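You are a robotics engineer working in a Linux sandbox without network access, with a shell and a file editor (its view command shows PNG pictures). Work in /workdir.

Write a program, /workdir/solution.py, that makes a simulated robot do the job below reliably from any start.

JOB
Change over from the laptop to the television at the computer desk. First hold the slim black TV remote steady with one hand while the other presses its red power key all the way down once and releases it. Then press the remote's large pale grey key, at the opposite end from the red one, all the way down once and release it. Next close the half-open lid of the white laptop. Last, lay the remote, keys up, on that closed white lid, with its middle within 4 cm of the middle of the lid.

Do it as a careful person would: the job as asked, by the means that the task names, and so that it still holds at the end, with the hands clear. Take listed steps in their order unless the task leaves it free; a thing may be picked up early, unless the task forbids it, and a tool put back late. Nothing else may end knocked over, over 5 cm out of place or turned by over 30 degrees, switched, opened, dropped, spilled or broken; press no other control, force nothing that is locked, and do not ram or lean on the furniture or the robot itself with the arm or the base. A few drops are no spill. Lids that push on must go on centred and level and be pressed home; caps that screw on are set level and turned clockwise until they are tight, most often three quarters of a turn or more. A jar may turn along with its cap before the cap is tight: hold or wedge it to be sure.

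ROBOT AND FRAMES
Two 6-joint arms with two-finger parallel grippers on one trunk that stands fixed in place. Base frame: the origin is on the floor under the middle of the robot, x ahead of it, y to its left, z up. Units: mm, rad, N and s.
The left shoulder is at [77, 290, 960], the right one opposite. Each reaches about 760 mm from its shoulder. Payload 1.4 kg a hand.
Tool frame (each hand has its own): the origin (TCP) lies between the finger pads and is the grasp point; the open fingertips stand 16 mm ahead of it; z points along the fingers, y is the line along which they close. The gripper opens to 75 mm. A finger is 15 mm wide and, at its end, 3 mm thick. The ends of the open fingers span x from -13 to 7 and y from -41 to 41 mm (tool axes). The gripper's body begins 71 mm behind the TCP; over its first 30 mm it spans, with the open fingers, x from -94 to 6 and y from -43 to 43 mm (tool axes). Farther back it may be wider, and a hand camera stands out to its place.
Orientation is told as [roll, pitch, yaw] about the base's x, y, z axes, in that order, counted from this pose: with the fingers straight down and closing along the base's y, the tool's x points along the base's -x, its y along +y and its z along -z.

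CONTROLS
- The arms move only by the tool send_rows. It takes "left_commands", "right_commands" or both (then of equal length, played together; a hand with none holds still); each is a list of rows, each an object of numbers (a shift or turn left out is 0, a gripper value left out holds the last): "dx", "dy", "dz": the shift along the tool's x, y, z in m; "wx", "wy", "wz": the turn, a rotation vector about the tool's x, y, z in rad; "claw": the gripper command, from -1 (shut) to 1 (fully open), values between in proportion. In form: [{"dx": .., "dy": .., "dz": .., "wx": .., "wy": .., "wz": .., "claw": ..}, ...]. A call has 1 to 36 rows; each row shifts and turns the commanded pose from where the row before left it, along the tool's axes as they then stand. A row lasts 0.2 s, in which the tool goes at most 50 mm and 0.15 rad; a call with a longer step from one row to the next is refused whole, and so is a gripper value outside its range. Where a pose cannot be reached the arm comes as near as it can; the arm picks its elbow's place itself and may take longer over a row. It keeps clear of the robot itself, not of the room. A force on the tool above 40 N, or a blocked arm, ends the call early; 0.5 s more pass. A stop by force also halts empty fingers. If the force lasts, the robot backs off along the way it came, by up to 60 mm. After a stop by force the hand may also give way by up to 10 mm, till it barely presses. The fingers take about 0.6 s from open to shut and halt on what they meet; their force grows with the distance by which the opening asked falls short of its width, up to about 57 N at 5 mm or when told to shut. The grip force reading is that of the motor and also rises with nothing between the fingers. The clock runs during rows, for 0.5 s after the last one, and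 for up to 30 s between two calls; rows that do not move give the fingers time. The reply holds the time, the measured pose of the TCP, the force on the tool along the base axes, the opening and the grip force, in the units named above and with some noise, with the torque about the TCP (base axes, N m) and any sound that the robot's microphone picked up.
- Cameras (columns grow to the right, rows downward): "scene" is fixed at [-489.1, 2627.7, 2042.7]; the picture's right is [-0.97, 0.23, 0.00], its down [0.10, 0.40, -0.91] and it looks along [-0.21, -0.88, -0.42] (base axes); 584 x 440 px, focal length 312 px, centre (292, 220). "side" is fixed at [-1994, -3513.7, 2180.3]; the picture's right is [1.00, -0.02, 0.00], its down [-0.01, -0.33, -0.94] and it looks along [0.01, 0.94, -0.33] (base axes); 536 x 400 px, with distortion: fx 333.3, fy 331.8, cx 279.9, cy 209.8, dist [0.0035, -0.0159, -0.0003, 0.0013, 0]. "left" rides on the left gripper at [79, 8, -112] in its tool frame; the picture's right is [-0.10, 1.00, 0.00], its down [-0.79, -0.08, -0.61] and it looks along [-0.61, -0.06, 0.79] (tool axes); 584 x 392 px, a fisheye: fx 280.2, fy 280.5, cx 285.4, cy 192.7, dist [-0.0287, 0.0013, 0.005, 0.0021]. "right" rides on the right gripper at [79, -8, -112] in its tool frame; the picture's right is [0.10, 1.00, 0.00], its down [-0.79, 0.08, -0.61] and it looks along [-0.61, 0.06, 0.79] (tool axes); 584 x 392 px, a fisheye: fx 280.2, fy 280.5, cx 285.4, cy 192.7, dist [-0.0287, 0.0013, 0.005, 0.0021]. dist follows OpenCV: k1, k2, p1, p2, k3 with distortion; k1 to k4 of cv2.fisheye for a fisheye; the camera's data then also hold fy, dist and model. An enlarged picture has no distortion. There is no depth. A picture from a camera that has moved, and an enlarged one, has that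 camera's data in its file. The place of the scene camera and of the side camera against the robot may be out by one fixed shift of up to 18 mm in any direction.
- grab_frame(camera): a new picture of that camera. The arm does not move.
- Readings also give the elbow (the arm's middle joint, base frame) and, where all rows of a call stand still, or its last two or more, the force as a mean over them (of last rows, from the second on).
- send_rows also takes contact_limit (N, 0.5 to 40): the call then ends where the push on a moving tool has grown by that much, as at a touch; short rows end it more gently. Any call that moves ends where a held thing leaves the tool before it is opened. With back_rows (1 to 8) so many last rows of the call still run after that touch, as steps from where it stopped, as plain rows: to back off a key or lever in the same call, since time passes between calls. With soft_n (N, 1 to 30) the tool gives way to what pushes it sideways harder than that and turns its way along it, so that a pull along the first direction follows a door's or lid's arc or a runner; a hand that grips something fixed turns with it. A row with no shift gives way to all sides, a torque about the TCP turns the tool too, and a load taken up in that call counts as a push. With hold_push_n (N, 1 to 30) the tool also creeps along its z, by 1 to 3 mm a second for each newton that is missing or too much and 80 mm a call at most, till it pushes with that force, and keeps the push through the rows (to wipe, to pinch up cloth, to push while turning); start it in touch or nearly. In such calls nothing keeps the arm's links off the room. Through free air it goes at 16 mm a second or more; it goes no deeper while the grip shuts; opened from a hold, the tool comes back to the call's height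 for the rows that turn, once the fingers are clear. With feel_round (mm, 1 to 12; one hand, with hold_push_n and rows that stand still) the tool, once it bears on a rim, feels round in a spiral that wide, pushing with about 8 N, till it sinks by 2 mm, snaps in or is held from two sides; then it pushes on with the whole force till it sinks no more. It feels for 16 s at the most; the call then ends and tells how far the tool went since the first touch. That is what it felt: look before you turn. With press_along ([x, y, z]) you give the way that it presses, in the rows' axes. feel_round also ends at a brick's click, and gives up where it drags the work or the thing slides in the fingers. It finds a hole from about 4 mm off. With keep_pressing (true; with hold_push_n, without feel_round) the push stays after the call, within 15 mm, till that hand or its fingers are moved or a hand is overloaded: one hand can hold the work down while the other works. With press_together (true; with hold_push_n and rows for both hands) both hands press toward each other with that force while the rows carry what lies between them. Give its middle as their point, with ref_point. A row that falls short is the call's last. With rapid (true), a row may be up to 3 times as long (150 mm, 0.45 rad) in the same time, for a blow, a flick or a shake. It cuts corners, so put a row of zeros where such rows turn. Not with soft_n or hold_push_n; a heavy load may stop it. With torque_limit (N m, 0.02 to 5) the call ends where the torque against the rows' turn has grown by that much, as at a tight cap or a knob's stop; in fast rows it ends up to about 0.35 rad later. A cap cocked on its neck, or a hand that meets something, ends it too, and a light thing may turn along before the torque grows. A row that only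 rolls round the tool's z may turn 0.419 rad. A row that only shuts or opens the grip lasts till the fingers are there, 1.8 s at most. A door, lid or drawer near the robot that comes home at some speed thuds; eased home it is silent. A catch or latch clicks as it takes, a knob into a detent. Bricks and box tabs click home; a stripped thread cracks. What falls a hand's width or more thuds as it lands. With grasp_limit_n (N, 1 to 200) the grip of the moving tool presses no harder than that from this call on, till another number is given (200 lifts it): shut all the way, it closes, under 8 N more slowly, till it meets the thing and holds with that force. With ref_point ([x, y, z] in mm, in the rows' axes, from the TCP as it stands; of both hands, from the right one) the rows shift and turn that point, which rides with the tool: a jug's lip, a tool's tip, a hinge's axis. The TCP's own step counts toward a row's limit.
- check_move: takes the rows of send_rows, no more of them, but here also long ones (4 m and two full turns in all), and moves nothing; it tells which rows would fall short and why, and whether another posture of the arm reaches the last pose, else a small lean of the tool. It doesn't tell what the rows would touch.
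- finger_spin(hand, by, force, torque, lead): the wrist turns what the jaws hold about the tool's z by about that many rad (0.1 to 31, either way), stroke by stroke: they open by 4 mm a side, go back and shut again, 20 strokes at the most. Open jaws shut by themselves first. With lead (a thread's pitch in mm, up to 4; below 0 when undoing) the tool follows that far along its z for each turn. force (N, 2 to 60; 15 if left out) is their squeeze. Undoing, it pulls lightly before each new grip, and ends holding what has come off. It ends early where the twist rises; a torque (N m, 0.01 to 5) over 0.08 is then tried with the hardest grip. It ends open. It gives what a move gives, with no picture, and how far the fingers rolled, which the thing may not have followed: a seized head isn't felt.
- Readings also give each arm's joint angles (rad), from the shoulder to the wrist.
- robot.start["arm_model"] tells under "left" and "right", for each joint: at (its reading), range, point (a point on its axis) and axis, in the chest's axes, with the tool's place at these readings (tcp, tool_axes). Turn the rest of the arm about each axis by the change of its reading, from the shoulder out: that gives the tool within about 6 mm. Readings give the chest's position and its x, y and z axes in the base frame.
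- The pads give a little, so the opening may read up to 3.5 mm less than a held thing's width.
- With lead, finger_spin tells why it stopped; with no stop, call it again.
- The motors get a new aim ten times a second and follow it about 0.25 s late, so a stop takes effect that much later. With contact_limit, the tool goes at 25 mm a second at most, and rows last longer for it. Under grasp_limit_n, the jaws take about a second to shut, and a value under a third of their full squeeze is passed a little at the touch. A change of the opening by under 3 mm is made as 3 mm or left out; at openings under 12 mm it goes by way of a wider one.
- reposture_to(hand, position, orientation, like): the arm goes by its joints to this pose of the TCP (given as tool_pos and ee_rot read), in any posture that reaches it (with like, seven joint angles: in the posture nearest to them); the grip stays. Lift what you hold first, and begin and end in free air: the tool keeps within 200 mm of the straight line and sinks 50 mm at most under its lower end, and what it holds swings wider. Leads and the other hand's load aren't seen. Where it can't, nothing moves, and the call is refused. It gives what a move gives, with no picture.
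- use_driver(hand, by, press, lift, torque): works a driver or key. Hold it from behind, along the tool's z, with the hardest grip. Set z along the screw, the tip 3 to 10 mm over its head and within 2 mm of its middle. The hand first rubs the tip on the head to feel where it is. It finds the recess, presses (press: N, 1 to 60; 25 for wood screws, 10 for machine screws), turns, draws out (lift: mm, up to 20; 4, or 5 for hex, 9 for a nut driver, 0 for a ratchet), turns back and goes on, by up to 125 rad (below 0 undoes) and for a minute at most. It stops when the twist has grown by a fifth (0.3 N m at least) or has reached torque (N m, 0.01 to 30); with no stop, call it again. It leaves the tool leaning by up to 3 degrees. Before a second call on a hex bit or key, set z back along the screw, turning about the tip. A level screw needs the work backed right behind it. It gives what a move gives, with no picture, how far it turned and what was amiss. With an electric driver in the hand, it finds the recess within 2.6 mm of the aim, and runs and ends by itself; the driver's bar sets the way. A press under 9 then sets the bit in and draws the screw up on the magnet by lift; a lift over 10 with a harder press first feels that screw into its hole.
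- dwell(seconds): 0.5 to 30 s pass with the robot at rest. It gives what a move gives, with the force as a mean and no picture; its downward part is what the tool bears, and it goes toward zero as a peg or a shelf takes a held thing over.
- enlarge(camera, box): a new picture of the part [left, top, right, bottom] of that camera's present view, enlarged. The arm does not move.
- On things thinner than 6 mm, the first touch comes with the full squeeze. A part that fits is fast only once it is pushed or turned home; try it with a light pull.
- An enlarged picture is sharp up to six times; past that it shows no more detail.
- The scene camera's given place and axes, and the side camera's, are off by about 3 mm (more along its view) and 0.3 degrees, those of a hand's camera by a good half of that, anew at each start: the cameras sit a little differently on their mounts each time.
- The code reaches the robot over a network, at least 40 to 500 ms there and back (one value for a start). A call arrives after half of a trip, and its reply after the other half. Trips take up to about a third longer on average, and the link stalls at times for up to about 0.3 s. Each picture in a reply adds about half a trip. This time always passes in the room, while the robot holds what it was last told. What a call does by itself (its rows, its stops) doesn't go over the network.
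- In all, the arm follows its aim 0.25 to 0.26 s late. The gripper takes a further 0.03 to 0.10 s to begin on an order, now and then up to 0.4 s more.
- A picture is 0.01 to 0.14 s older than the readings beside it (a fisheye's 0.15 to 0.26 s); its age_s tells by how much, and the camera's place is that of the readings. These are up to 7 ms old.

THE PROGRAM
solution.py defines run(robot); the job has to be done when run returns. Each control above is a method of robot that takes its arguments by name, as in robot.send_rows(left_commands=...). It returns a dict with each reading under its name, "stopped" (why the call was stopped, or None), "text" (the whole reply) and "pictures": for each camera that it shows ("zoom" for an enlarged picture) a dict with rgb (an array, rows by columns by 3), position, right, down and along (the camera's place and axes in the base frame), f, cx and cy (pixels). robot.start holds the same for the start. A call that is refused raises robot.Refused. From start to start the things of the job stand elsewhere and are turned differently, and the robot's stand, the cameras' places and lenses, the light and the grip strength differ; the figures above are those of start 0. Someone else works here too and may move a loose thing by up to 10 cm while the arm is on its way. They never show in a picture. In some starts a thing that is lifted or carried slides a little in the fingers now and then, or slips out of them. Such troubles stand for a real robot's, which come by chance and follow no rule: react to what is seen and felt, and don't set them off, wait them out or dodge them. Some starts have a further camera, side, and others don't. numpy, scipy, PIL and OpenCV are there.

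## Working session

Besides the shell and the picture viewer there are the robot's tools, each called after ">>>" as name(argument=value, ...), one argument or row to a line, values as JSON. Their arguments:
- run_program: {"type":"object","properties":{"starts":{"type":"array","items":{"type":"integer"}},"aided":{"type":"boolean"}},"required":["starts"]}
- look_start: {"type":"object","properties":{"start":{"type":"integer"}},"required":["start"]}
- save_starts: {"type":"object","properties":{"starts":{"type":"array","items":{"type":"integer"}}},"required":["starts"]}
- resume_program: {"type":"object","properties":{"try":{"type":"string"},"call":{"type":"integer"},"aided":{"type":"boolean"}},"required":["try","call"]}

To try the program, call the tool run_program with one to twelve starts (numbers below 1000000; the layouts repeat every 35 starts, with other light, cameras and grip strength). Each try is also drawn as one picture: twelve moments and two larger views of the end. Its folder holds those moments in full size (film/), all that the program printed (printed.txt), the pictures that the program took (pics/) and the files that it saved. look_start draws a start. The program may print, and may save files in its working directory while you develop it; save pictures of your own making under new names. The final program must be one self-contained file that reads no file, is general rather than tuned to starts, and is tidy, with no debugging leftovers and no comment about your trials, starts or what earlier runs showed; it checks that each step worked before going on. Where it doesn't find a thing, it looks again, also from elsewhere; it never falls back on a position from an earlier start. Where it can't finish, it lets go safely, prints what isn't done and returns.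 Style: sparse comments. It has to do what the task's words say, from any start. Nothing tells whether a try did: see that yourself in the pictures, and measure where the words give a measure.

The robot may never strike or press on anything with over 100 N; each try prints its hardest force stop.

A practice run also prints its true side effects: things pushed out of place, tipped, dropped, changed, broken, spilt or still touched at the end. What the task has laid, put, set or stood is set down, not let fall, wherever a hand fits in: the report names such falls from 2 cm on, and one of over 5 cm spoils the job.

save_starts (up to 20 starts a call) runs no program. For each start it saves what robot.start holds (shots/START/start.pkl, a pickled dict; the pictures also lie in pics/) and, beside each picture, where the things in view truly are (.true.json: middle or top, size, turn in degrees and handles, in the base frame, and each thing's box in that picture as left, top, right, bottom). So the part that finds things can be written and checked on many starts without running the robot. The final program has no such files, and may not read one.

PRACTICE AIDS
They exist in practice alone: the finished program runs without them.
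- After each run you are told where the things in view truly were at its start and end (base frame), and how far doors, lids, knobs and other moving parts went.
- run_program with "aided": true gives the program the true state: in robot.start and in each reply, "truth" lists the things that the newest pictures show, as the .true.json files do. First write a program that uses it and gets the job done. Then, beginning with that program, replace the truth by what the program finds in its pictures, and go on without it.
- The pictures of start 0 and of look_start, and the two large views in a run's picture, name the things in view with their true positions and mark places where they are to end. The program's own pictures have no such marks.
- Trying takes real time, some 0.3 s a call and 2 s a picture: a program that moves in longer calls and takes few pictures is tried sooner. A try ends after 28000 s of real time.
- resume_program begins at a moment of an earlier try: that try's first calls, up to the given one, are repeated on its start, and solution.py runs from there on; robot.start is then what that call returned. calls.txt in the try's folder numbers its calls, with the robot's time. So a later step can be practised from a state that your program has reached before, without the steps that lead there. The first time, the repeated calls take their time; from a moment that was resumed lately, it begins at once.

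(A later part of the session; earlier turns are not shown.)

View /workdir/tmp/m0.png

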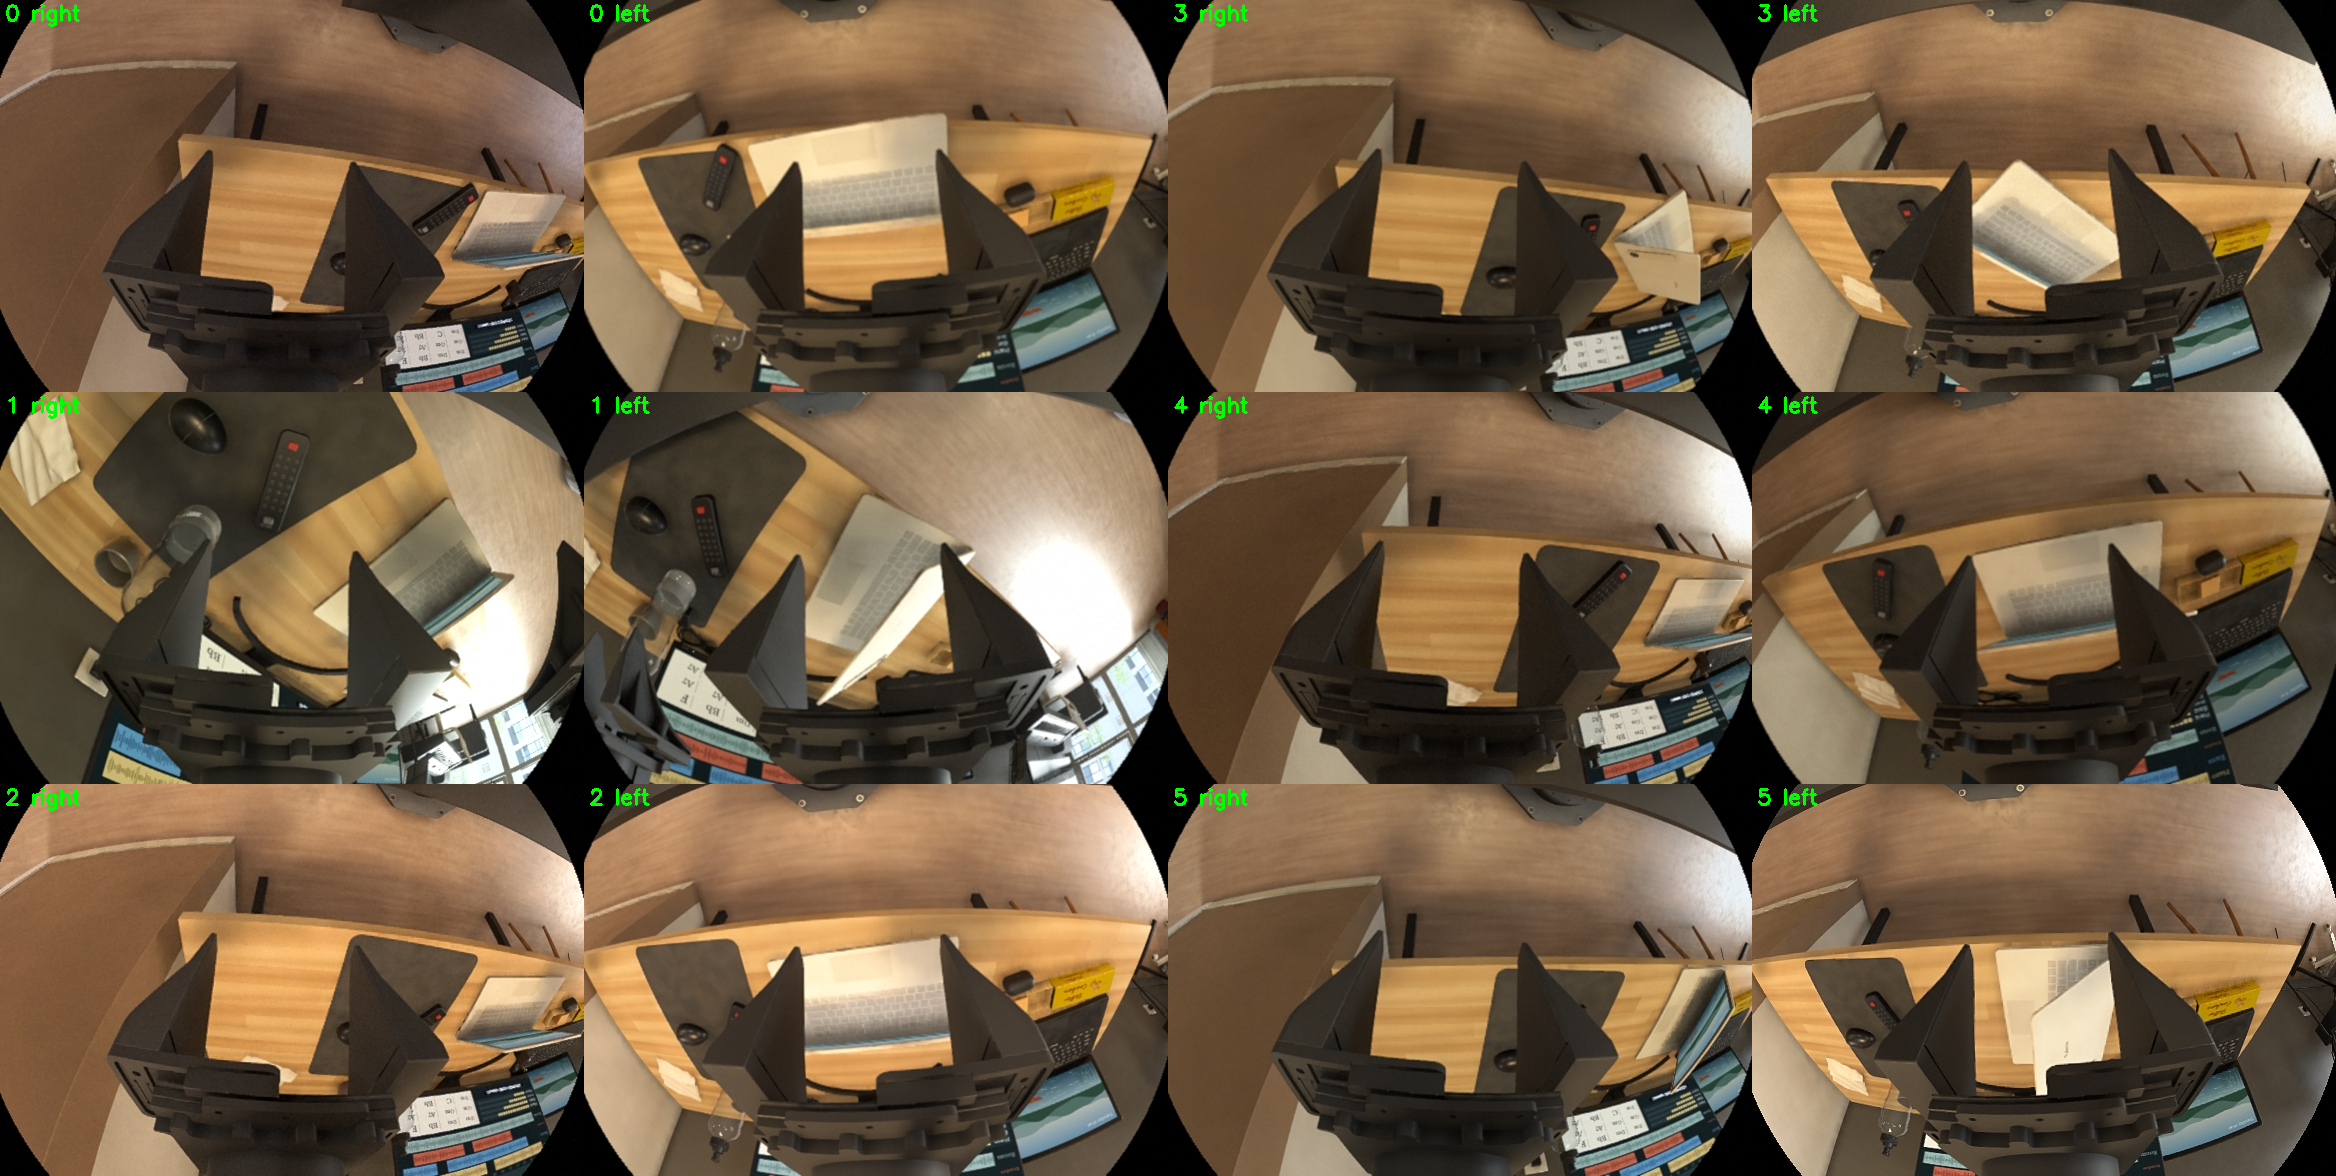

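View /workdir/tmp/m12.png

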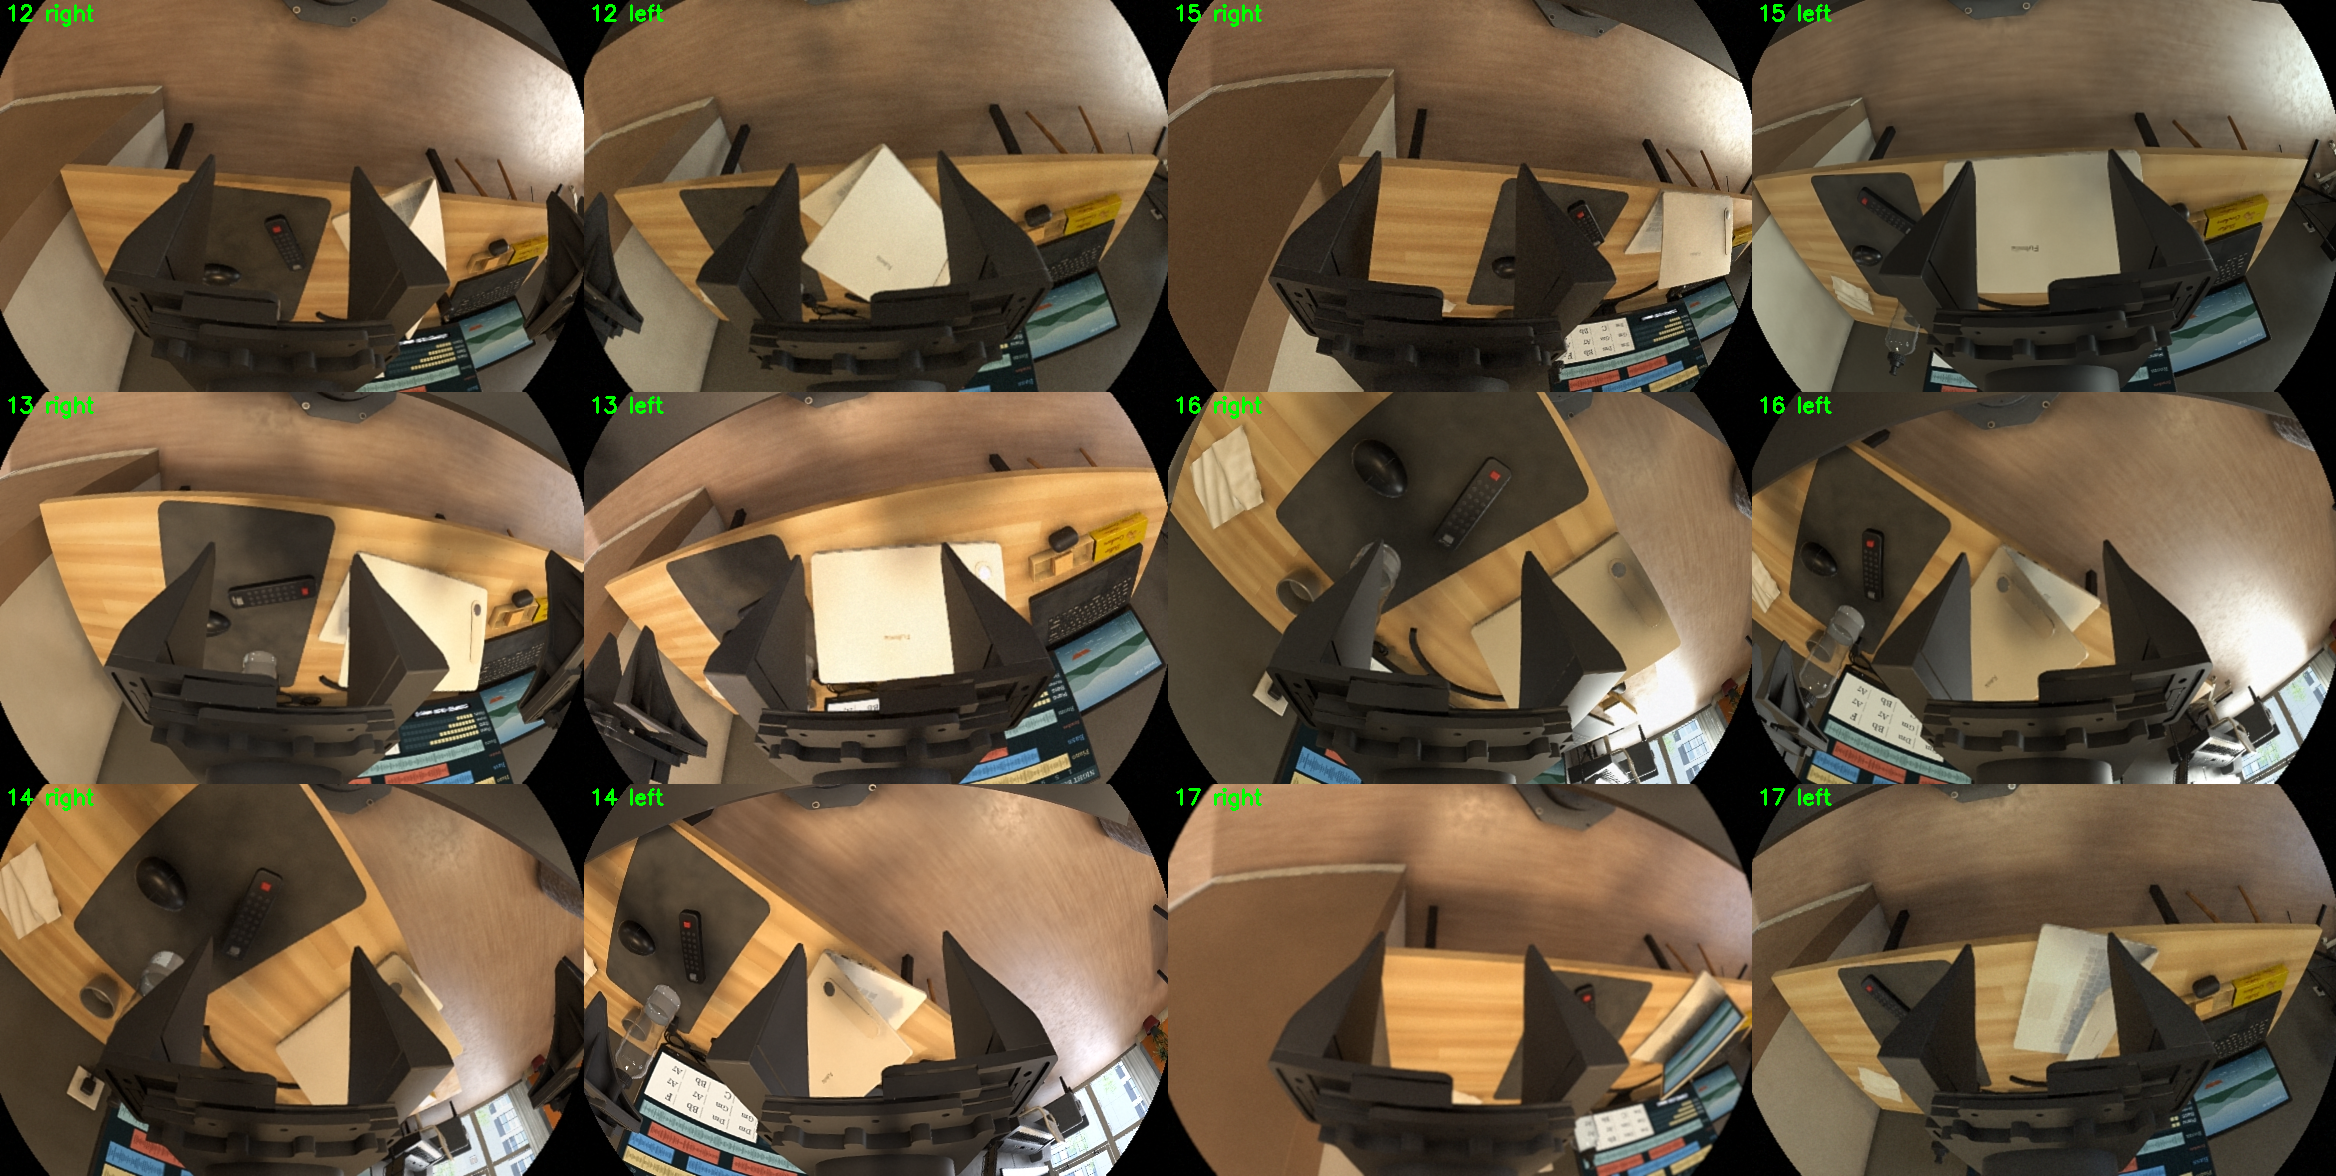

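```bash
cd /workdir; cat > k.py <<'E'
import pickle,numpy as np
from scipy.spatial.transform import Rotation as Ro
np.set_printoptions(precision=3,suppress=True,linewidth=200)
for st in [0,1,5]:
  s=pickle.load(open(f'shots/{st}/start.pkl','rb'))
  for h in ['left','right']:
    m=s['arm_model'][h]
    q0=np.array(m['at']);P=np.array(m['point']);A=np.array(m['axis'])
    q=np.array([0,0,0,np.pi/2,0,np.pi/2,0])
    R=np.eye(3);t=np.zeros(3)
    print(st,h)
    for i in range(7):
        if i==2: continue
        a=A[i]/np.linalg.norm(A[i])
        if st==0: print('  j',i,R@P[i]+t,R@a)
        Ri=Ro.from_rotvec(a*(q[i]-q0[i])).as_matrix()
        t=t+R@(P[i]-Ri@P[i]);R=R@Ri
    print('  tcp',R@m['tcp']+t,(R@np.array(m['tool_axes']).T).T.ravel())
print([ (pickle.load(open(f'shots/{i}/start.pkl','rb'))['chest position']) for i in range(0,35,4)])
E
python3 k.py; cat shots/1/pics/000_right.true.json | python3 -c "
import json,sys
for t in json.load(sys.stdin)['things']: print(t)"
```

```text
0 left
  j 0 [ 60.  300.  -40.9] [ 0.  0. -1.]
  j 1 [ 80.032 299.991   0.   ] [0. 1. 0.]
  j 3 [ 80.045 299.979 263.953] [ 0.  1. -0.]
  j 4 [325.052 300.037 323.958] [ 0.  1. -0.]
  j 5 [399.011 299.951 363.416] [ 0. -0.  1.]
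  j 6 [434.354 300.015 323.943] [-1.  0.  0.]
  tcp [565.303 299.972 279.875] [-0. -0. -1.  0.  1. -0.  1. -0. -0.]
0 right
  j 0 [  60.  -300.   -40.9] [0. 0. 1.]
  j 1 [  79.973 -299.963    0.   ] [-0.  1.  0.]
  j 3 [  79.97  -299.989  263.953] [-0.  1. -0.]
  j 4 [ 324.962 -299.94   323.979] [-0.  1.  0.]
  j 5 [ 398.902 -299.973  363.491] [-0. -0. -1.]
  j 6 [ 434.267 -299.943  323.994] [ 1. -0. -0.]
  tcp [ 565.285 -300.034  279.928] [-0.  0. -1.  0.  1.  0.  1. -0. -0.]
1 left
  tcp [565.256 300.007 280.053] [ 0.  0. -1.  0.  1.  0.  1. -0.  0.]
1 right
  tcp [ 565.353 -300.039  280.005] [-0. -0. -1.  0.  1. -0.  1. -0.  0.]
5 left
  tcp [565.316 300.075 279.897] [-0.  0. -1. -0.  1.  0.  1.  0. -0.]
5 right
  tcp [ 565.294 -299.984  280.015] [-0.  0. -1. -0.  1.  0.  1.  0. -0.]
[[0.0, -0.2, 960.0], [-0.1, -0.2, 959.9], [0.0, -0.0, 960.0], [0.1, 0.1, 960.0], [-0.1, -0.0, 959.9], [0.1, 0.0, 960.0], [-0.1, 0.0, 959.9], [0.2, 0.0, 960.2], [-0.2, 0.1, 960.2]]
{'name': 'tv remote', 'centre': [341.0, -153.0, 751.0], 'size': [40.0, 150.0, 18.0], 'yaw': 80.0, 'tilt': 0, 'foot_top_z': [742.0, 760.0], 'box': [253, 38, 313, 142]}
{'name': 'tv remote power key', 'centre': [286.0, -143.0, 760.0], 'handles': [[286.0, -143.0, 763.0]], 'moves': 'slides', 'axis': [0.0, 0.0, -1.0], 'now': -0.0, 'shut_open': [0.0, 2.0], 'box': [288, 50, 299, 59]}
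{'name': 'tv remote source key', 'centre': [395.0, -163.0, 760.0], 'handles': [[395.0, -163.0, 763.0]], 'moves': 'slides', 'axis': [0.0, 0.0, -1.0], 'now': -0.0, 'shut_open': [0.0, 2.0], 'box': [263, 124, 274, 133]}
{'name': 'white laptop lid', 'centre': [518.0, 124.0, 823.0], 'handles': [[474.0, 66.0, 896.0]], 'moves': 'turns', 'axis': [-0.84, 0.55, 0.0], 'pivot': [551.0, 185.0, 753.0], 'now': 44.7, 'shut_open': [0.0, 110.0], 'box': [342, 176, 515, 302]}
{'name': 'white laptop', 'centre': [497.0, 101.0, 745.0], 'size': [312.0, 205.0, 10.0], 'yaw': -33.0, 'tilt': 0, 'foot_top_z': [740.0, 750.0], 'box': [312, 94, 491, 245]}
{'name': 'black bottle cap', 'centre': [422.0, -269.0, 981.0], 'size': [41.0, 41.0, 50.0], 'yaw': -45.0, 'tilt': 0, 'foot_top_z': [956.0, 1006.0]}
{'name': 'clear sports bottle', 'centre': [422.0, -269.0, 856.0], 'size': [74.0, 72.0, 228.0], 'yaw': -45.0, 'tilt': 0, 'foot_top_z': [742.0, 970.0], 'box': [121, 110, 223, 226]}
{'name': 'grey mouse pad', 'centre': [306.0, -218.0, 741.0], 'size': [440.0, 275.0, 2.0], 'yaw': -47.0, 'tilt': 0, 'foot_top_z': [740.0, 742.0], 'box': [83, -40, 429, 188]}
{'name': 'computer mouse', 'centre': [269.0, -269.0, 760.0], 'size': [60.0, 100.0, 36.0], 'yaw': -45.0, 'tilt': 0, 'foot_top_z': [742.0, 778.0], 'box': [160, -1, 233, 70]}
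{'name': 'monitor power key', 'centre': [537.0, -301.0, 806.0], 'handles': [[535.0, -298.0, 806.0]], 'moves': 'slides', 'axis': [0.73, -0.68, 0.0], 'now': -0.0, 'shut_open': [0.0, 2.0]}
{'name': 'black charger', 'centre': [497.0, -298.0, 756.0], 'size': [45.0, 30.0, 28.0], 'yaw': -35.0, 'tilt': 0, 'foot_top_z': [742.0, 770.0], 'box': [168, 167, 184, 184]}
{'name': 'small grey cup', 'centre': [492.0, -421.0, 765.0], 'size': [84.0, 82.0, 50.0], 'yaw': -45.0, 'tilt': 0, 'foot_top_z': [740.0, 790.0], 'box': [93, 143, 143, 198]}
{'name': 'tied charging lead', 'centre': [591.0, -308.0, 751.0], 'size': [148.0, 56.0, 23.0], 'yaw': 41.0, 'tilt': 0, 'foot_top_z': [740.0, 763.0], 'box': [153, 185, 213, 236]}
{'name': 'monitor', 'centre': [740.0, -120.0, 943.0], 'size': [602.0, 233.0, 410.0], 'yaw': -133.0, 'tilt': 0, 'foot_top_z': [738.0, 1148.0], 'box': [21, 201, 396, 461]}
```

```bash
cd /workdir; mkdir -p dev; cat > dev/base.py <<'E'
import math
import numpy as np
import cv2
from scipy.spatial.transform import Rotation

DOWN = np.diag([-1.0, 1.0, -1.0])


def rot(v):
    return Rotation.from_rotvec(v).as_matrix()


def rotvec(R):
    return Rotation.from_matrix(R).as_rotvec()


def unit(v):
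    v = np.asarray(v, float)
    return v / np.linalg.norm(v)


def rpy_matrix(rpy):
    return Rotation.from_euler('xyz', rpy).as_matrix() @ DOWN


def tool_axes(az, tilt, roll=0.0):
    """Fingers leaning by tilt toward azimuth az, turned by roll about their own axis."""
    return rot([0, 0, az]) @ rot([0, -tilt, 0]) @ DOWN @ rot([0, 0, roll])


def rows_between(p0, R0, p1, R1, step=40.0, turn=0.13):
    w = rotvec(R0.T @ R1)
    n = max(1, math.ceil(np.linalg.norm(p1 - p0) / step), math.ceil(np.linalg.norm(w) / turn))
    rows = []
    for i in range(n):
        R = R0 @ rot(w * i / n)
        d = R.T @ (p1 - p0) / n / 1000
        rows.append(dict(zip(('dx', 'dy', 'dz', 'wx', 'wy', 'wz'), map(float, (*d, *(w / n))))))
    return rows
E
cat > dev/e1.py <<'E'
import pickle,time
def run(robot):
    np.set_printoptions(precision=3,suppress=True,linewidth=200)
    log=[]
    s=robot.start
    print(s.keys()); print(s['truth'])
    T={t['name']:t for t in s['truth']}
    def pose(r,h): return np.array(r[h+'_tool_pos']),rpy_matrix(r[h+'_ee_rot'])
    def show(r,h):
        print(r['time'],r[h+'_tool_pos'],r[h+'_ee_rot'],r[h+'_force'],r['stopped'],list(r.get('pictures',{}).keys()))
        log.append(r)
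    rem=np.array(T['tv remote']['centre']);az=math.radians(T['tv remote']['yaw']-90)
    p,R=pose(s,'right')
    p1=rem+[0,0,150];R1=tool_axes(az,0)
    rows=rows_between(p,R,p1,R1)
    print(robot.check_move(right_commands=rows))
    t=time.time()
    r=robot.send_rows(right_commands=rows);print(r['text'],time.time()-t);show(r,'right');print('target',p1,az)
    print({k:v for k,v in r.items() if k not in('pictures','text','truth')})
    for i in range(3):
        r=robot.send_rows(right_commands=[{}]);show(r,'right')
    r=robot.dwell(seconds=1);show(r,'right');print(r['text'])
    r=robot.grab_frame(camera='right');print(r['text']);log.append(r)
    r=robot.enlarge(camera='right',box=[200,60,380,200]);print(r['text']);log.append(r)
    print({k:(v if k!='rgb' else v.shape) for k,v in r['pictures']['zoom'].items()})
    for d in [0.002]*5+[-0.002]*5:
        r=robot.send_rows(right_commands=[{'dx':d}]);show(r,'right')
    for d in [0.002]*5+[-0.002]*5:
        r=robot.send_rows(right_commands=[{'dz':d}]);show(r,'right')
    r=robot.send_rows(right_commands=[{'dz':0.04},{'dz':0.04},{},{}]);show(r,'right')
    r=robot.enlarge(camera='right',box=[150,0,420,220]);log.append(r)
    r=robot.send_rows(right_commands=[{'claw':-1}]);show(r,'right')
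    r=robot.enlarge(camera='right',box=[235,110,335,190]);log.append(r)
    pickle.dump(log,open('log.pkl','wb'))
E
cat dev/base.py dev/e1.py > solution.py
```

```text
(no output)
```

>>> run_program(
  starts=[0],
  aided=true,
)

```text
start 0: the program ran to its end; ended at 31 s after 32 calls; force stops 0; side effects: none; picture: runs/004_start0/film.png
truly, at the start (base frame, mm): tv remote middle [459.0, -150.0, 751.0], turned 53.0 degrees; badge press middle [-4030.0, -210.0, 895.0], turned 90.0 degrees; tv remote power key middle [414.0, -116.0, 760.0], slid to -0.0 (shut 0.0, open 2.0); tv remote source key middle [503.0, -183.0, 760.0], slid to -0.0 (shut 0.0, open 2.0); white laptop lid middle [516.0, 92.0, 823.0], turned to 44.7 degrees (shut 0.0, open 110.0); white laptop middle [485.0, 94.0, 745.0], turned -84.0 degrees; earbud case middle [510.0, 390.0, 760.0], turned -70.0 degrees; cracker middle [564.0, 400.0, 765.0], turned -74.0 degrees
truly, at the end (base frame, mm): tv remote middle [459.0, -150.0, 751.0], turned 53.0 degrees; badge press middle [-4030.0, -210.0, 895.0], turned 90.0 degrees; tv remote power key middle [414.0, -116.0, 760.0], slid to -0.0 (shut 0.0, open 2.0); tv remote source key middle [503.0, -183.0, 760.0], slid to -0.0 (shut 0.0, open 2.0); white laptop lid middle [516.0, 92.0, 823.0], turned to 44.7 degrees (shut 0.0, open 110.0); white laptop middle [485.0, 94.0, 745.0], turned -84.0 degrees; grey mouse pad middle [621.0, -238.0, 741.0], turned -3.0 degrees; computer mouse middle [630.0, -300.0, 760.0], turned 0.0 degrees; clear sports bottle middle [738.0, -192.0, 856.0], turned 0.0 degrees; black bottle cap middle [738.0, -192.0, 981.0], turned 0.0 degrees; black charger middle [812.0, -160.0, 756.0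], turned 10.0 degrees; monitor power key middle [842.0, -133.0, 806.0], slid to -0.0 (shut 0.0, open 2.0); earbud case middle [510.0, 390.0, 760.0], turned -70.0 degrees; tied charging lead middle [886.0, -100.0, 751.0], turned 86.0 degrees; cracker middle [564.0, 400.0, 765.0], turned -74.0 degrees
truly, parts that move: tv remote power key slides from 0 (shut) to 2 (open) mm: -0 at the start, -0 to -0 on the way, -0 at the end; tv remote source key slides from 0 (shut) to 2 (open) mm: -0 at the start, -0 to -0 on the way, -0 at the end; white laptop lid turns from 0 (shut) to 110 (open) degrees: 44.7 at the start, 44.7 to 44.7 on the way, 44.7 at the end; monitor power key slides from 0 (shut) to 2 (open) mm: -0 at the start, -0 to -0 on the way, -0 at the end
0, 1.426, 1.459, 1.562, 0.524]
left_elbow: [133.9, 257.0, 1216.0]
right_tool_pos: [459.4, -150.1, 903.6]
right_ee_rot: [0.005, -0.006, -0.642]
right_force: [-4.8, -1.7, -1.6]
right_mean force: [-4.96, -1.38, -1.12]
right_torque: [0.04, -0.01, 0.06]
right_finger_gap: 75.0
right_finger_force: 0.0
right_joint angles: [0.278, 0.74, 0.0, 1.115, 1.279, 1.571, 0.92]
right_elbow: [250.0, -246.2, 1155.0]
chest position: [0.0, -0.2, 960.0]
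chest axes: [[1.0, 0.0, 0.0], [0.0, 1.0, 0.0], [0.0, 0.0, 1.0]]
taken
2.85 times; it has an f, cx and cy of its own
{'position': array([ 390.1, -109.3, 1014.9]), 'right': array([0.519, 0.855, 0.005]), 'down': array([ 0.671, -0.411,  0.616]), 'along': array([ 0.529, -0.316, -0.787]), 'f': 798.2, 'cx': 275.5, 'cy': 497.1, 'age_s': 0.2, 'rgb': (584, 584, 3)}
9.2 [459.3, -149.5, 903.6] [0.007, -0.005, -0.644] [-4.8, -1.2, -1.2] None []
10.1 [458.6, -148.7, 903.3] [0.007, -0.005, -0.644] [2.5, -0.4, 1.0] None []
11.0 [455.0, -147.6, 900.5] [-0.004, 0.002, -0.644] [4.5, 1.4, 1.2] None []
12.0 [453.5, -146.5, 899.2] [-0.007, 0.005, -0.643] [10.3, 1.1, 1.6] None []
13.0 [451.6, -145.3, 897.1] [-0.011, 0.007, -0.642] [5.6, 1.7, 0.4] None []
13.9 [451.8, -146.2, 897.0] [-0.011, 0.009, -0.644] [1.1, -0.3, -0.7] None []
14.8 [452.2, -146.9, 897.1] [-0.01, 0.009, -0.646] [-1.4, -0.4, -0.9] None []
15.8 [453.9, -146.8, 898.5] [-0.005, 0.003, -0.648] [-2.8, -0.3, -1.3] None []
16.7 [457.2, -147.5, 901.8] [0.002, -0.002, -0.648] [-7.5, -2.0, -2.6] None []
17.6 [457.8, -148.6, 902.8] [0.003, -0.002, -0.649] [-6.7, -1.8, -2.6] None []
18.6 [458.4, -149.1, 902.8] [0.003, -0.003, -0.649] [-3.7, -0.7, 0.1] None []
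19.5 [458.8, -148.6, 902.6] [0.005, -0.005, -0.649] [-4.3, -1.5, -0.1] None []
20.5 [460.2, -148.7, 901.6] [0.009, -0.007, -0.649] [4.2, 1.4, 1.9] None []
21.4 [460.6, -148.2, 900.0] [0.01, -0.009, -0.649] [0.1, 1.4, 0.5] None []
22.4 [459.9, -148.7, 898.1] [0.009, -0.007, -0.649] [-0.5, 0.3, 1.4] None []
23.3 [459.9, -148.9, 898.1] [0.009, -0.007, -0.649] [-1.3, -0.1, 1.4] None []
24.3 [459.6, -148.7, 898.1] [0.007, -0.005, -0.649] [-5.8, -1.8, -1.3] None []
25.2 [458.4, -149.1, 898.4] [0.002, -0.002, -0.649] [-7.0, -1.9, -1.2] None []
26.2 [458.2, -149.2, 900.0] [0.002, -0.002, -0.649] [-5.7, -0.8, -1.7] None []
27.2 [458.1, -149.4, 901.1] [0.002, -0.002, -0.649] [-4.1, -1.1, -1.4] None []
28.7 [460.8, -148.0, 826.7] [0.009, -0.007, -0.649] [0.4, 0.8, 0.9] None []
30.6 [459.8, -148.9, 825.8] [0.007, -0.005, -0.649] [0.0, 0.5, 1.0] None []
```

```bash
cd /workdir; ls -R runs/004_start0; head -c 2500 runs/004_start0/printed.txt | tail -c 100; grep -v "^left\|^chest" runs/004_start0/printed.txt | cut -c1-400 | sed -n 1,22p; cat runs/004_start0/calls.txt | head -8
```

```text
runs/004_start0:
calls.txt
film
film.png
log.pkl
pics
printed.txt
solution.py

runs/004_start0/film:
00_0s.png
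01_6s.png
02_6s.png
03_11s.png
04_11s.png
05_17s.png
06_17s.png
07_22s.png
08_22s.png
09_29s.png
10_29s.png
11_31s.png

runs/004_start0/pics:
000_left.json
000_left.png
000_right.json
000_right.png
000_scene.json
000_scene.png
000_side.json
000_side.png
008_right.json
008_right.png
009_zoom.json
009_zoom.png
035_zoom.json
035_zoom.png
037_zoom.json
037_zoom.png
': -0.0, 'shut_open': [0.0, 2.0]}, {'name': 'white laptop lid', 'centre': [516.0, 92.0, 823.0], 'handict_keys(['stopped', 'text', 'time', 'left_tool_pos', 'left_ee_rot', 'left_force', 'left_torque', 'left_finger_gap', 'left_finger_force', 'left_joint angles', 'left_elbow', 'right_tool_pos', 'right_ee_rot', 'right_force', 'right_torque', 'right_finger_gap', 'right_finger_force', 'right_joint angles', 'right_elbow', 'chest position', 'chest axes', 'truth', 'pictures', 'arm_model'])
[{'name': 'tv remote', 'centre': [459.0, -150.0, 751.0], 'size': [40.0, 150.0, 18.0], 'yaw': 53.0, 'tilt': 0, 'foot_top_z': [742.0, 760.0]}, {'name': 'badge press', 'centre': [-4030.0, -210.0, 895.0], 'size': [150.0, 360.0, 230.0], 'yaw': 90.0, 'tilt': 0, 'foot_top_z': [780.0, 1010.0]}, {'name': 'tv remote power key', 'centre': [414.0, -116.0, 760.0], 'handles': [[414.0, -116.0, 763.0]], 'moves': 
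{'stopped': None, 'text': 'every row is in reach', 'every row is in reach': '', 'truth': [{'name': 'tv remote', 'centre': [459.0, -150.0, 751.0], 'size': [40.0, 150.0, 18.0], 'yaw': 53.0, 'tilt': 0, 'foot_top_z': [742.0, 760.0]}, {'name': 'badge press', 'centre': [-4030.0, -210.0, 895.0], 'size': [150.0, 360.0, 230.0], 'yaw': 90.0, 'tilt': 0, 'foot_top_z': [780.0, 1010.0]}, {'name': 'tv remote pow
time: 3.1
right_tool_pos: [459.2, -149.8, 903.3]
right_ee_rot: [0.005, -0.006, -0.642]
right_force: [-10.1, -3.3, -2.0]
right_torque: [0.03, 0.03, 0.09]
right_finger_gap: 75.0
right_finger_force: 0.1
right_joint angles: [0.278, 0.74, 0.0, 1.115, 1.279, 1.573, 0.92]
right_elbow: [250.0, -246.2, 1155.0]
right joints allow a turn about the tool's z of: [1.047, -3.142]
3.1 [459.2, -149.8, 903.3] [0.005, -0.006, -0.642] [-10.1, -3.3, -2.0] None []
target [ 459. -150.  901.] -0.6457718232379019
{'stopped': None, 'time': 3.1, 'left_tool_pos': [306.5, 129.1, 1008.9], 'left_ee_rot': [-0.01, 0.002, -0.003], 'left_force': [-0.2, 0.7, -0.2], 'left_torque': [0.0, 0.02, -0.01], 'left_finger_gap': 75.0, 'left_finger_force': 0.0, 'left_joint angles': [0.527, 0.253, 0.0, 1.426, 1.459, 1.562, 0.524], 'left_elbow': [133.9, 257.0, 1216.0], 'right_tool_pos': [459.2, -149.8, 903.3], 'right_ee_rot': [0.0
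4.0 [459.2, -150.1, 903.5] [0.005, -0.006, -0.642] [-5.0, -1.1, -1.8] None []
4.9 [459.3, -150.1, 903.5] [0.005, -0.006, -0.642] [-5.8, -1.9, -1.2] None []
5.9 [459.3, -150.1, 903.5] [0.005, -0.006, -0.642] [-5.3, -1.1, -0.9] None []
7.6 [459.4, -150.1, 903.6] [0.005, -0.006, -0.642] [-4.8, -1.7, -1.6] None []
time: 7.6
right_tool_pos: [459.4, -150.1, 903.6]
1 0.1 s check_move
2 3.1 s send_rows
3 4.0 s send_rows
4 4.9 s send_rows
5 5.9 s send_rows
6 7.6 s dwell
7 7.8 s grab_frame
8 8.2 s enlarge
```

View /workdir/runs/004_start0/film.png

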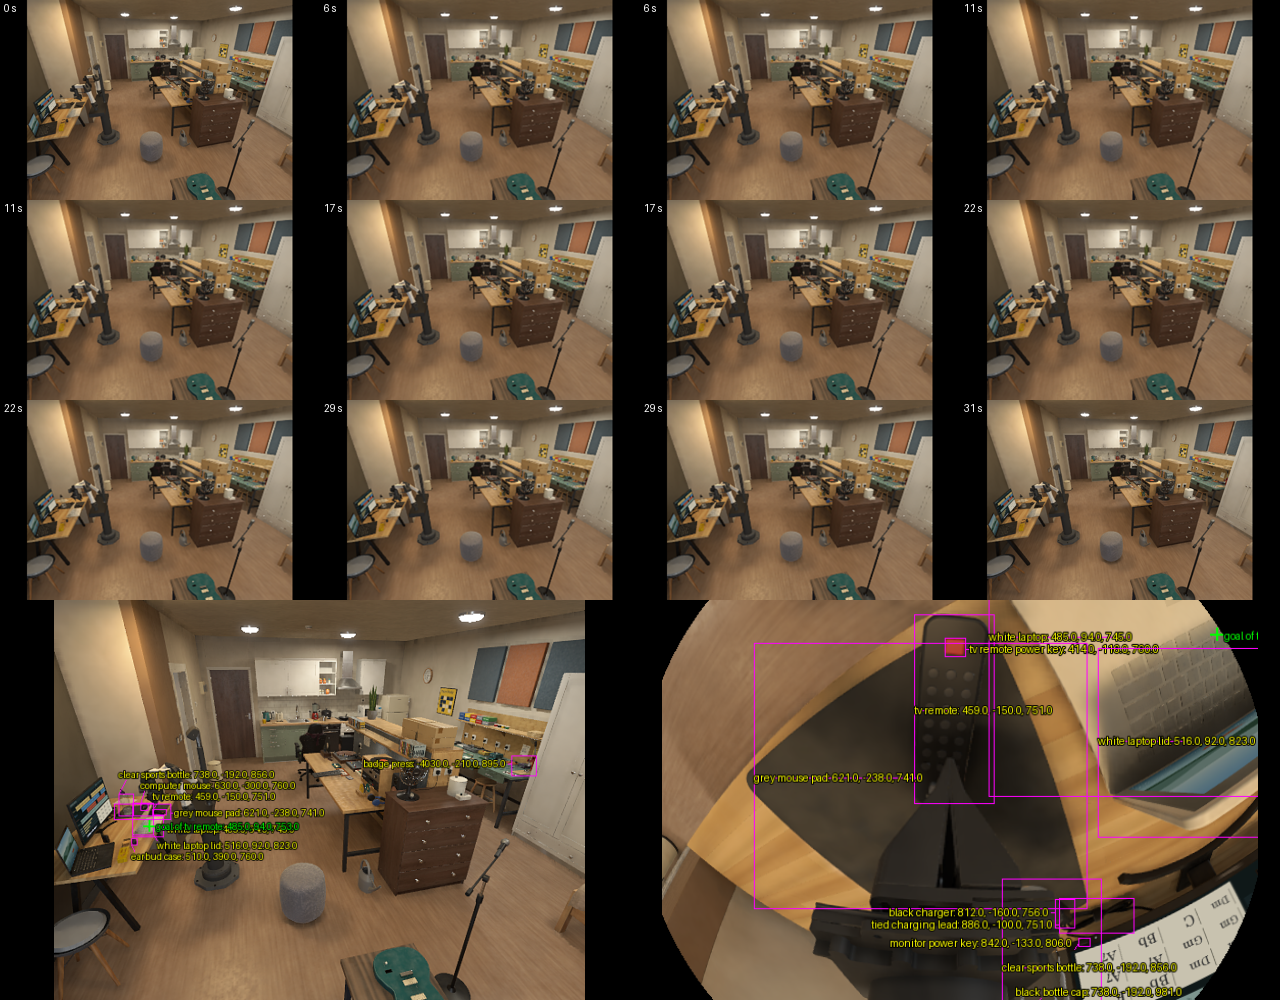

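```bash
cd /workdir; python3 -c "
import cv2,numpy as np
d='runs/004_start0/pics/'
ims=[cv2.imread(d+n) for n in ['009_zoom.png','035_zoom.png','037_zoom.png']]
print([i.shape for i in ims])
ims=[cv2.resize(i,(584,584)) for i in ims]
cv2.imwrite('tmp/a.png',np.hstack(ims))"; cat runs/004_start0/pics/0{08_right,09_zoom,35_zoom,37_zoom}.json
```

```text
[(584, 584, 3), (584, 584, 3), (584, 584, 3)]
{"position": [390.1, -109.3, 1014.9], "right": [0.5189, 0.8548, 0.0053], "down": [0.6714, -0.4115, 0.6164], "along": [0.529, -0.3163, -0.7875], "f": 280.2, "cx": 285.4, "cy": 192.7, "fy": 280.5, "dist": [-0.0287, 0.0013, 0.005, 0.0021], "model": "fisheye", "age_s": 0.191}{"position": [390.1, -109.3, 1014.9], "right": [0.5189, 0.8548, 0.0053], "down": [0.6714, -0.4115, 0.6164], "along": [0.5291, -0.3163, -0.7875], "f": 798.2, "cx": 275.5, "cy": 497.1, "age_s": 0.2}{"position": [391.5, -106.8, 938.0], "right": [0.5239, 0.8517, 0.0085], "down": [0.6665, -0.4162, 0.6185], "along": [0.5303, -0.3184, -0.7858], "f": 442.9, "cx": 293.0, "cy": 476.5, "age_s": 0.199}{"position": [391.0, -107.3, 937.2], "right": [0.5247, 0.8513, 0.0056], "down": [0.6683, -0.4159, 0.6167], "along": [0.5274, -0.3199, -0.7871], "f": 1566.0, "cx": 294.1, "cy": 540.7, "age_s": 0.195}
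```

View /workdir/tmp/a.png

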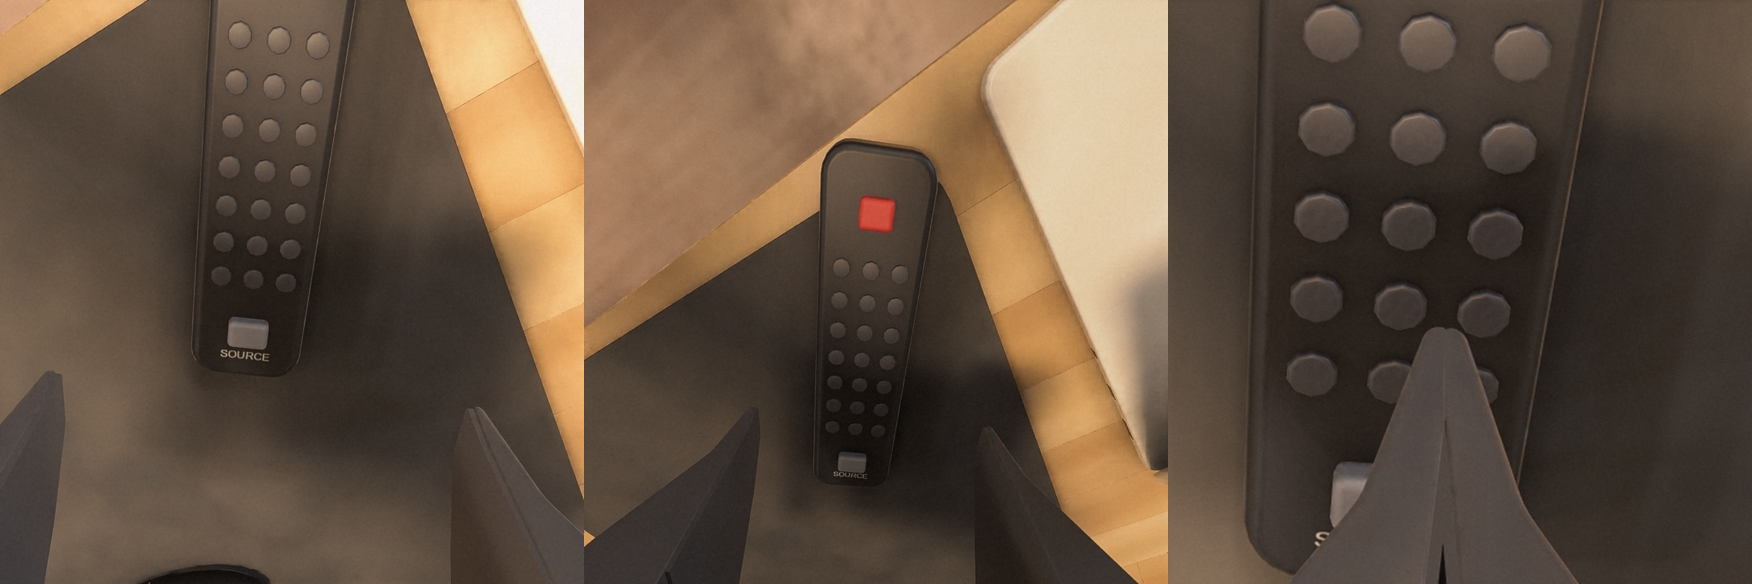

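```bash
cd /workdir; cat >> dev/base.py <<'E'


SIDE = {'left': 1.0, 'right': -1.0}
UPPER, FORE, FORE_BEND = 264.0, math.hypot(245.0, 60.0), math.atan2(60.0, 245.0)
LINK5, HAND, CRANK = 74.0, 166.3, 44.0
LOW = np.array([-2.583, -1.536, 0.035, -1.536, -1.536, -2.059])
HIGH = np.array([2.583, 2.059, 3.054, 1.536, 1.536, 2.059])


def arm_ik(hand, p, R):
    """Joint angles, spare reach and the points shoulder, elbow, wrist, hand root for tool poses (...,3), (...,3,3)."""
    x, z = R[..., 0], R[..., 2]
    root = p - HAND * z - CRANK * x
    base = np.array([60.0, 300.0 * SIDE[hand], 960.0])
    az = np.arctan2(root[..., 1] - base[1], root[..., 0] - base[0])
    zero = np.zeros_like(az)
    out = np.stack([np.cos(az), np.sin(az), zero], -1)
    n = np.stack([-np.sin(az), np.cos(az), zero], -1)
    up = np.array([0.0, 0.0, 1.0])
    swing = np.arcsin(np.clip((z * n).sum(-1), -1, 1))
    dip = np.arctan2(-z[..., 2], (z * out).sum(-1))
    d = np.cos(dip)[..., None] * out - np.sin(dip)[..., None] * up
    wrist = root - LINK5 * d
    shoulder = base + 20.0 * out
    r, h = ((wrist - shoulder) * out).sum(-1), wrist[..., 2] - base[2]
    far = np.hypot(r, h)
    bend = np.arccos(np.clip((far ** 2 - UPPER ** 2 - FORE ** 2) / (2 * UPPER * FORE), -1, 1))
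    rise = np.arctan2(h, r) + np.arctan2(FORE * np.sin(bend), UPPER + FORE * np.cos(bend))
    elbow = shoulder + UPPER * (np.cos(rise)[..., None] * out + np.sin(rise)[..., None] * up)
    q2, q3 = np.pi / 2 - rise, bend + FORE_BEND
    x0 = np.cross(n, d)
    roll = np.arctan2((np.cross(x0, x) * z).sum(-1), (x0 * x).sum(-1))
    q = np.stack([az, q2, q3, dip - (q2 + q3 - np.pi / 2), swing, roll], -1)
    return q, UPPER + FORE - far, np.stack([shoulder, elbow, wrist, root], -2)
E
cat > t.py <<'E'
exec(open('dev/base.py').read())
import pickle
np.set_printoptions(precision=3,suppress=True,linewidth=200)
L=pickle.load(open('runs/004_start0/log.pkl','rb'))
s=pickle.load(open('shots/0/start.pkl','rb'))
for r,h in [(s,'left'),(s,'right'),(L[0],'right'),(L[-2],'right')]:
    q,sp,P=arm_ik(h,np.array(r[h+'_tool_pos']),rpy_matrix(r[h+'_ee_rot']))
    print(q,r[h+'_joint angles'],P[1],r[h+'_elbow'],sp)
E
python3 t.py
cat > dev/e2.py <<'E'
import pickle,time
def run(robot):
    np.set_printoptions(precision=3,suppress=True,linewidth=200)
    log=[]
    r=robot.start
    def pose(r,h): return np.array(r[h+'_tool_pos']),rpy_matrix(r[h+'_ee_rot'])
    sc=r['pictures']['scene']
    def snap():
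        c=np.array(r['left_tool_pos'])-rpy_matrix(r['left_ee_rot'])[:,2]*110-sc['position']
        u=sc['cx']+sc['f']*c@sc['right']/(c@sc['along']);v=sc['cy']+sc['f']*c@sc['down']/(c@sc['along'])
        z=robot.enlarge(camera='scene',box=[int(u-90),int(v-90),int(u+90),int(v+90)]);log.append((r,z['pictures']))
    for az,tilt,roll,claw in [(-0.5,1.3,0,1),(-0.5,1.3,1.57,1),(-0.5,1.3,-1.57,-1),(-0.5,1.3,0,-1)]:
        p,R=pose(r,'left')
        rows=rows_between(p,R,np.array([480,90,1080.]),tool_axes(az,tilt,roll))
        rows[0]['claw']=claw
        r=robot.send_rows(left_commands=rows+[{}]);print(r['text'])
        snap()
    pickle.dump(log,open('log.pkl','wb'))
E
cat dev/base.py dev/e2.py > solution.py
```

```text
[-0.528  0.254  1.423  1.461 -0.01  -0.523] [0.527, 0.253, 0.0, 1.426, 1.459, 1.562, 0.524] [ 134.578  256.506 1215.53 ] [133.9, 257.0, 1216.0] 87.70180427675297
[-0.61   0.089  1.631  1.414 -0.009 -0.605] [-0.609, 0.089, 0.0, 1.63, 1.414, 1.58, -0.604] [  95.61  -324.864 1222.958] [96.0, -325.1, 1223.0] 119.76026865421022
[ 0.278  0.74   1.116  1.279 -0.002  0.92 ] [0.278, 0.74, 0.0, 1.115, 1.279, 1.573, 0.92] [ 250.308 -245.613 1155.033] [250.0, -246.2, 1155.0] 48.65684985252415
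[0.279 0.804 1.317 1.012 0.    0.928] [0.279, 0.805, 0.0, 1.316, 1.012, 1.571, 0.929] [ 261.931 -242.199 1143.25 ] [262.1, -242.0, 1143.0] 73.03992288605355
```

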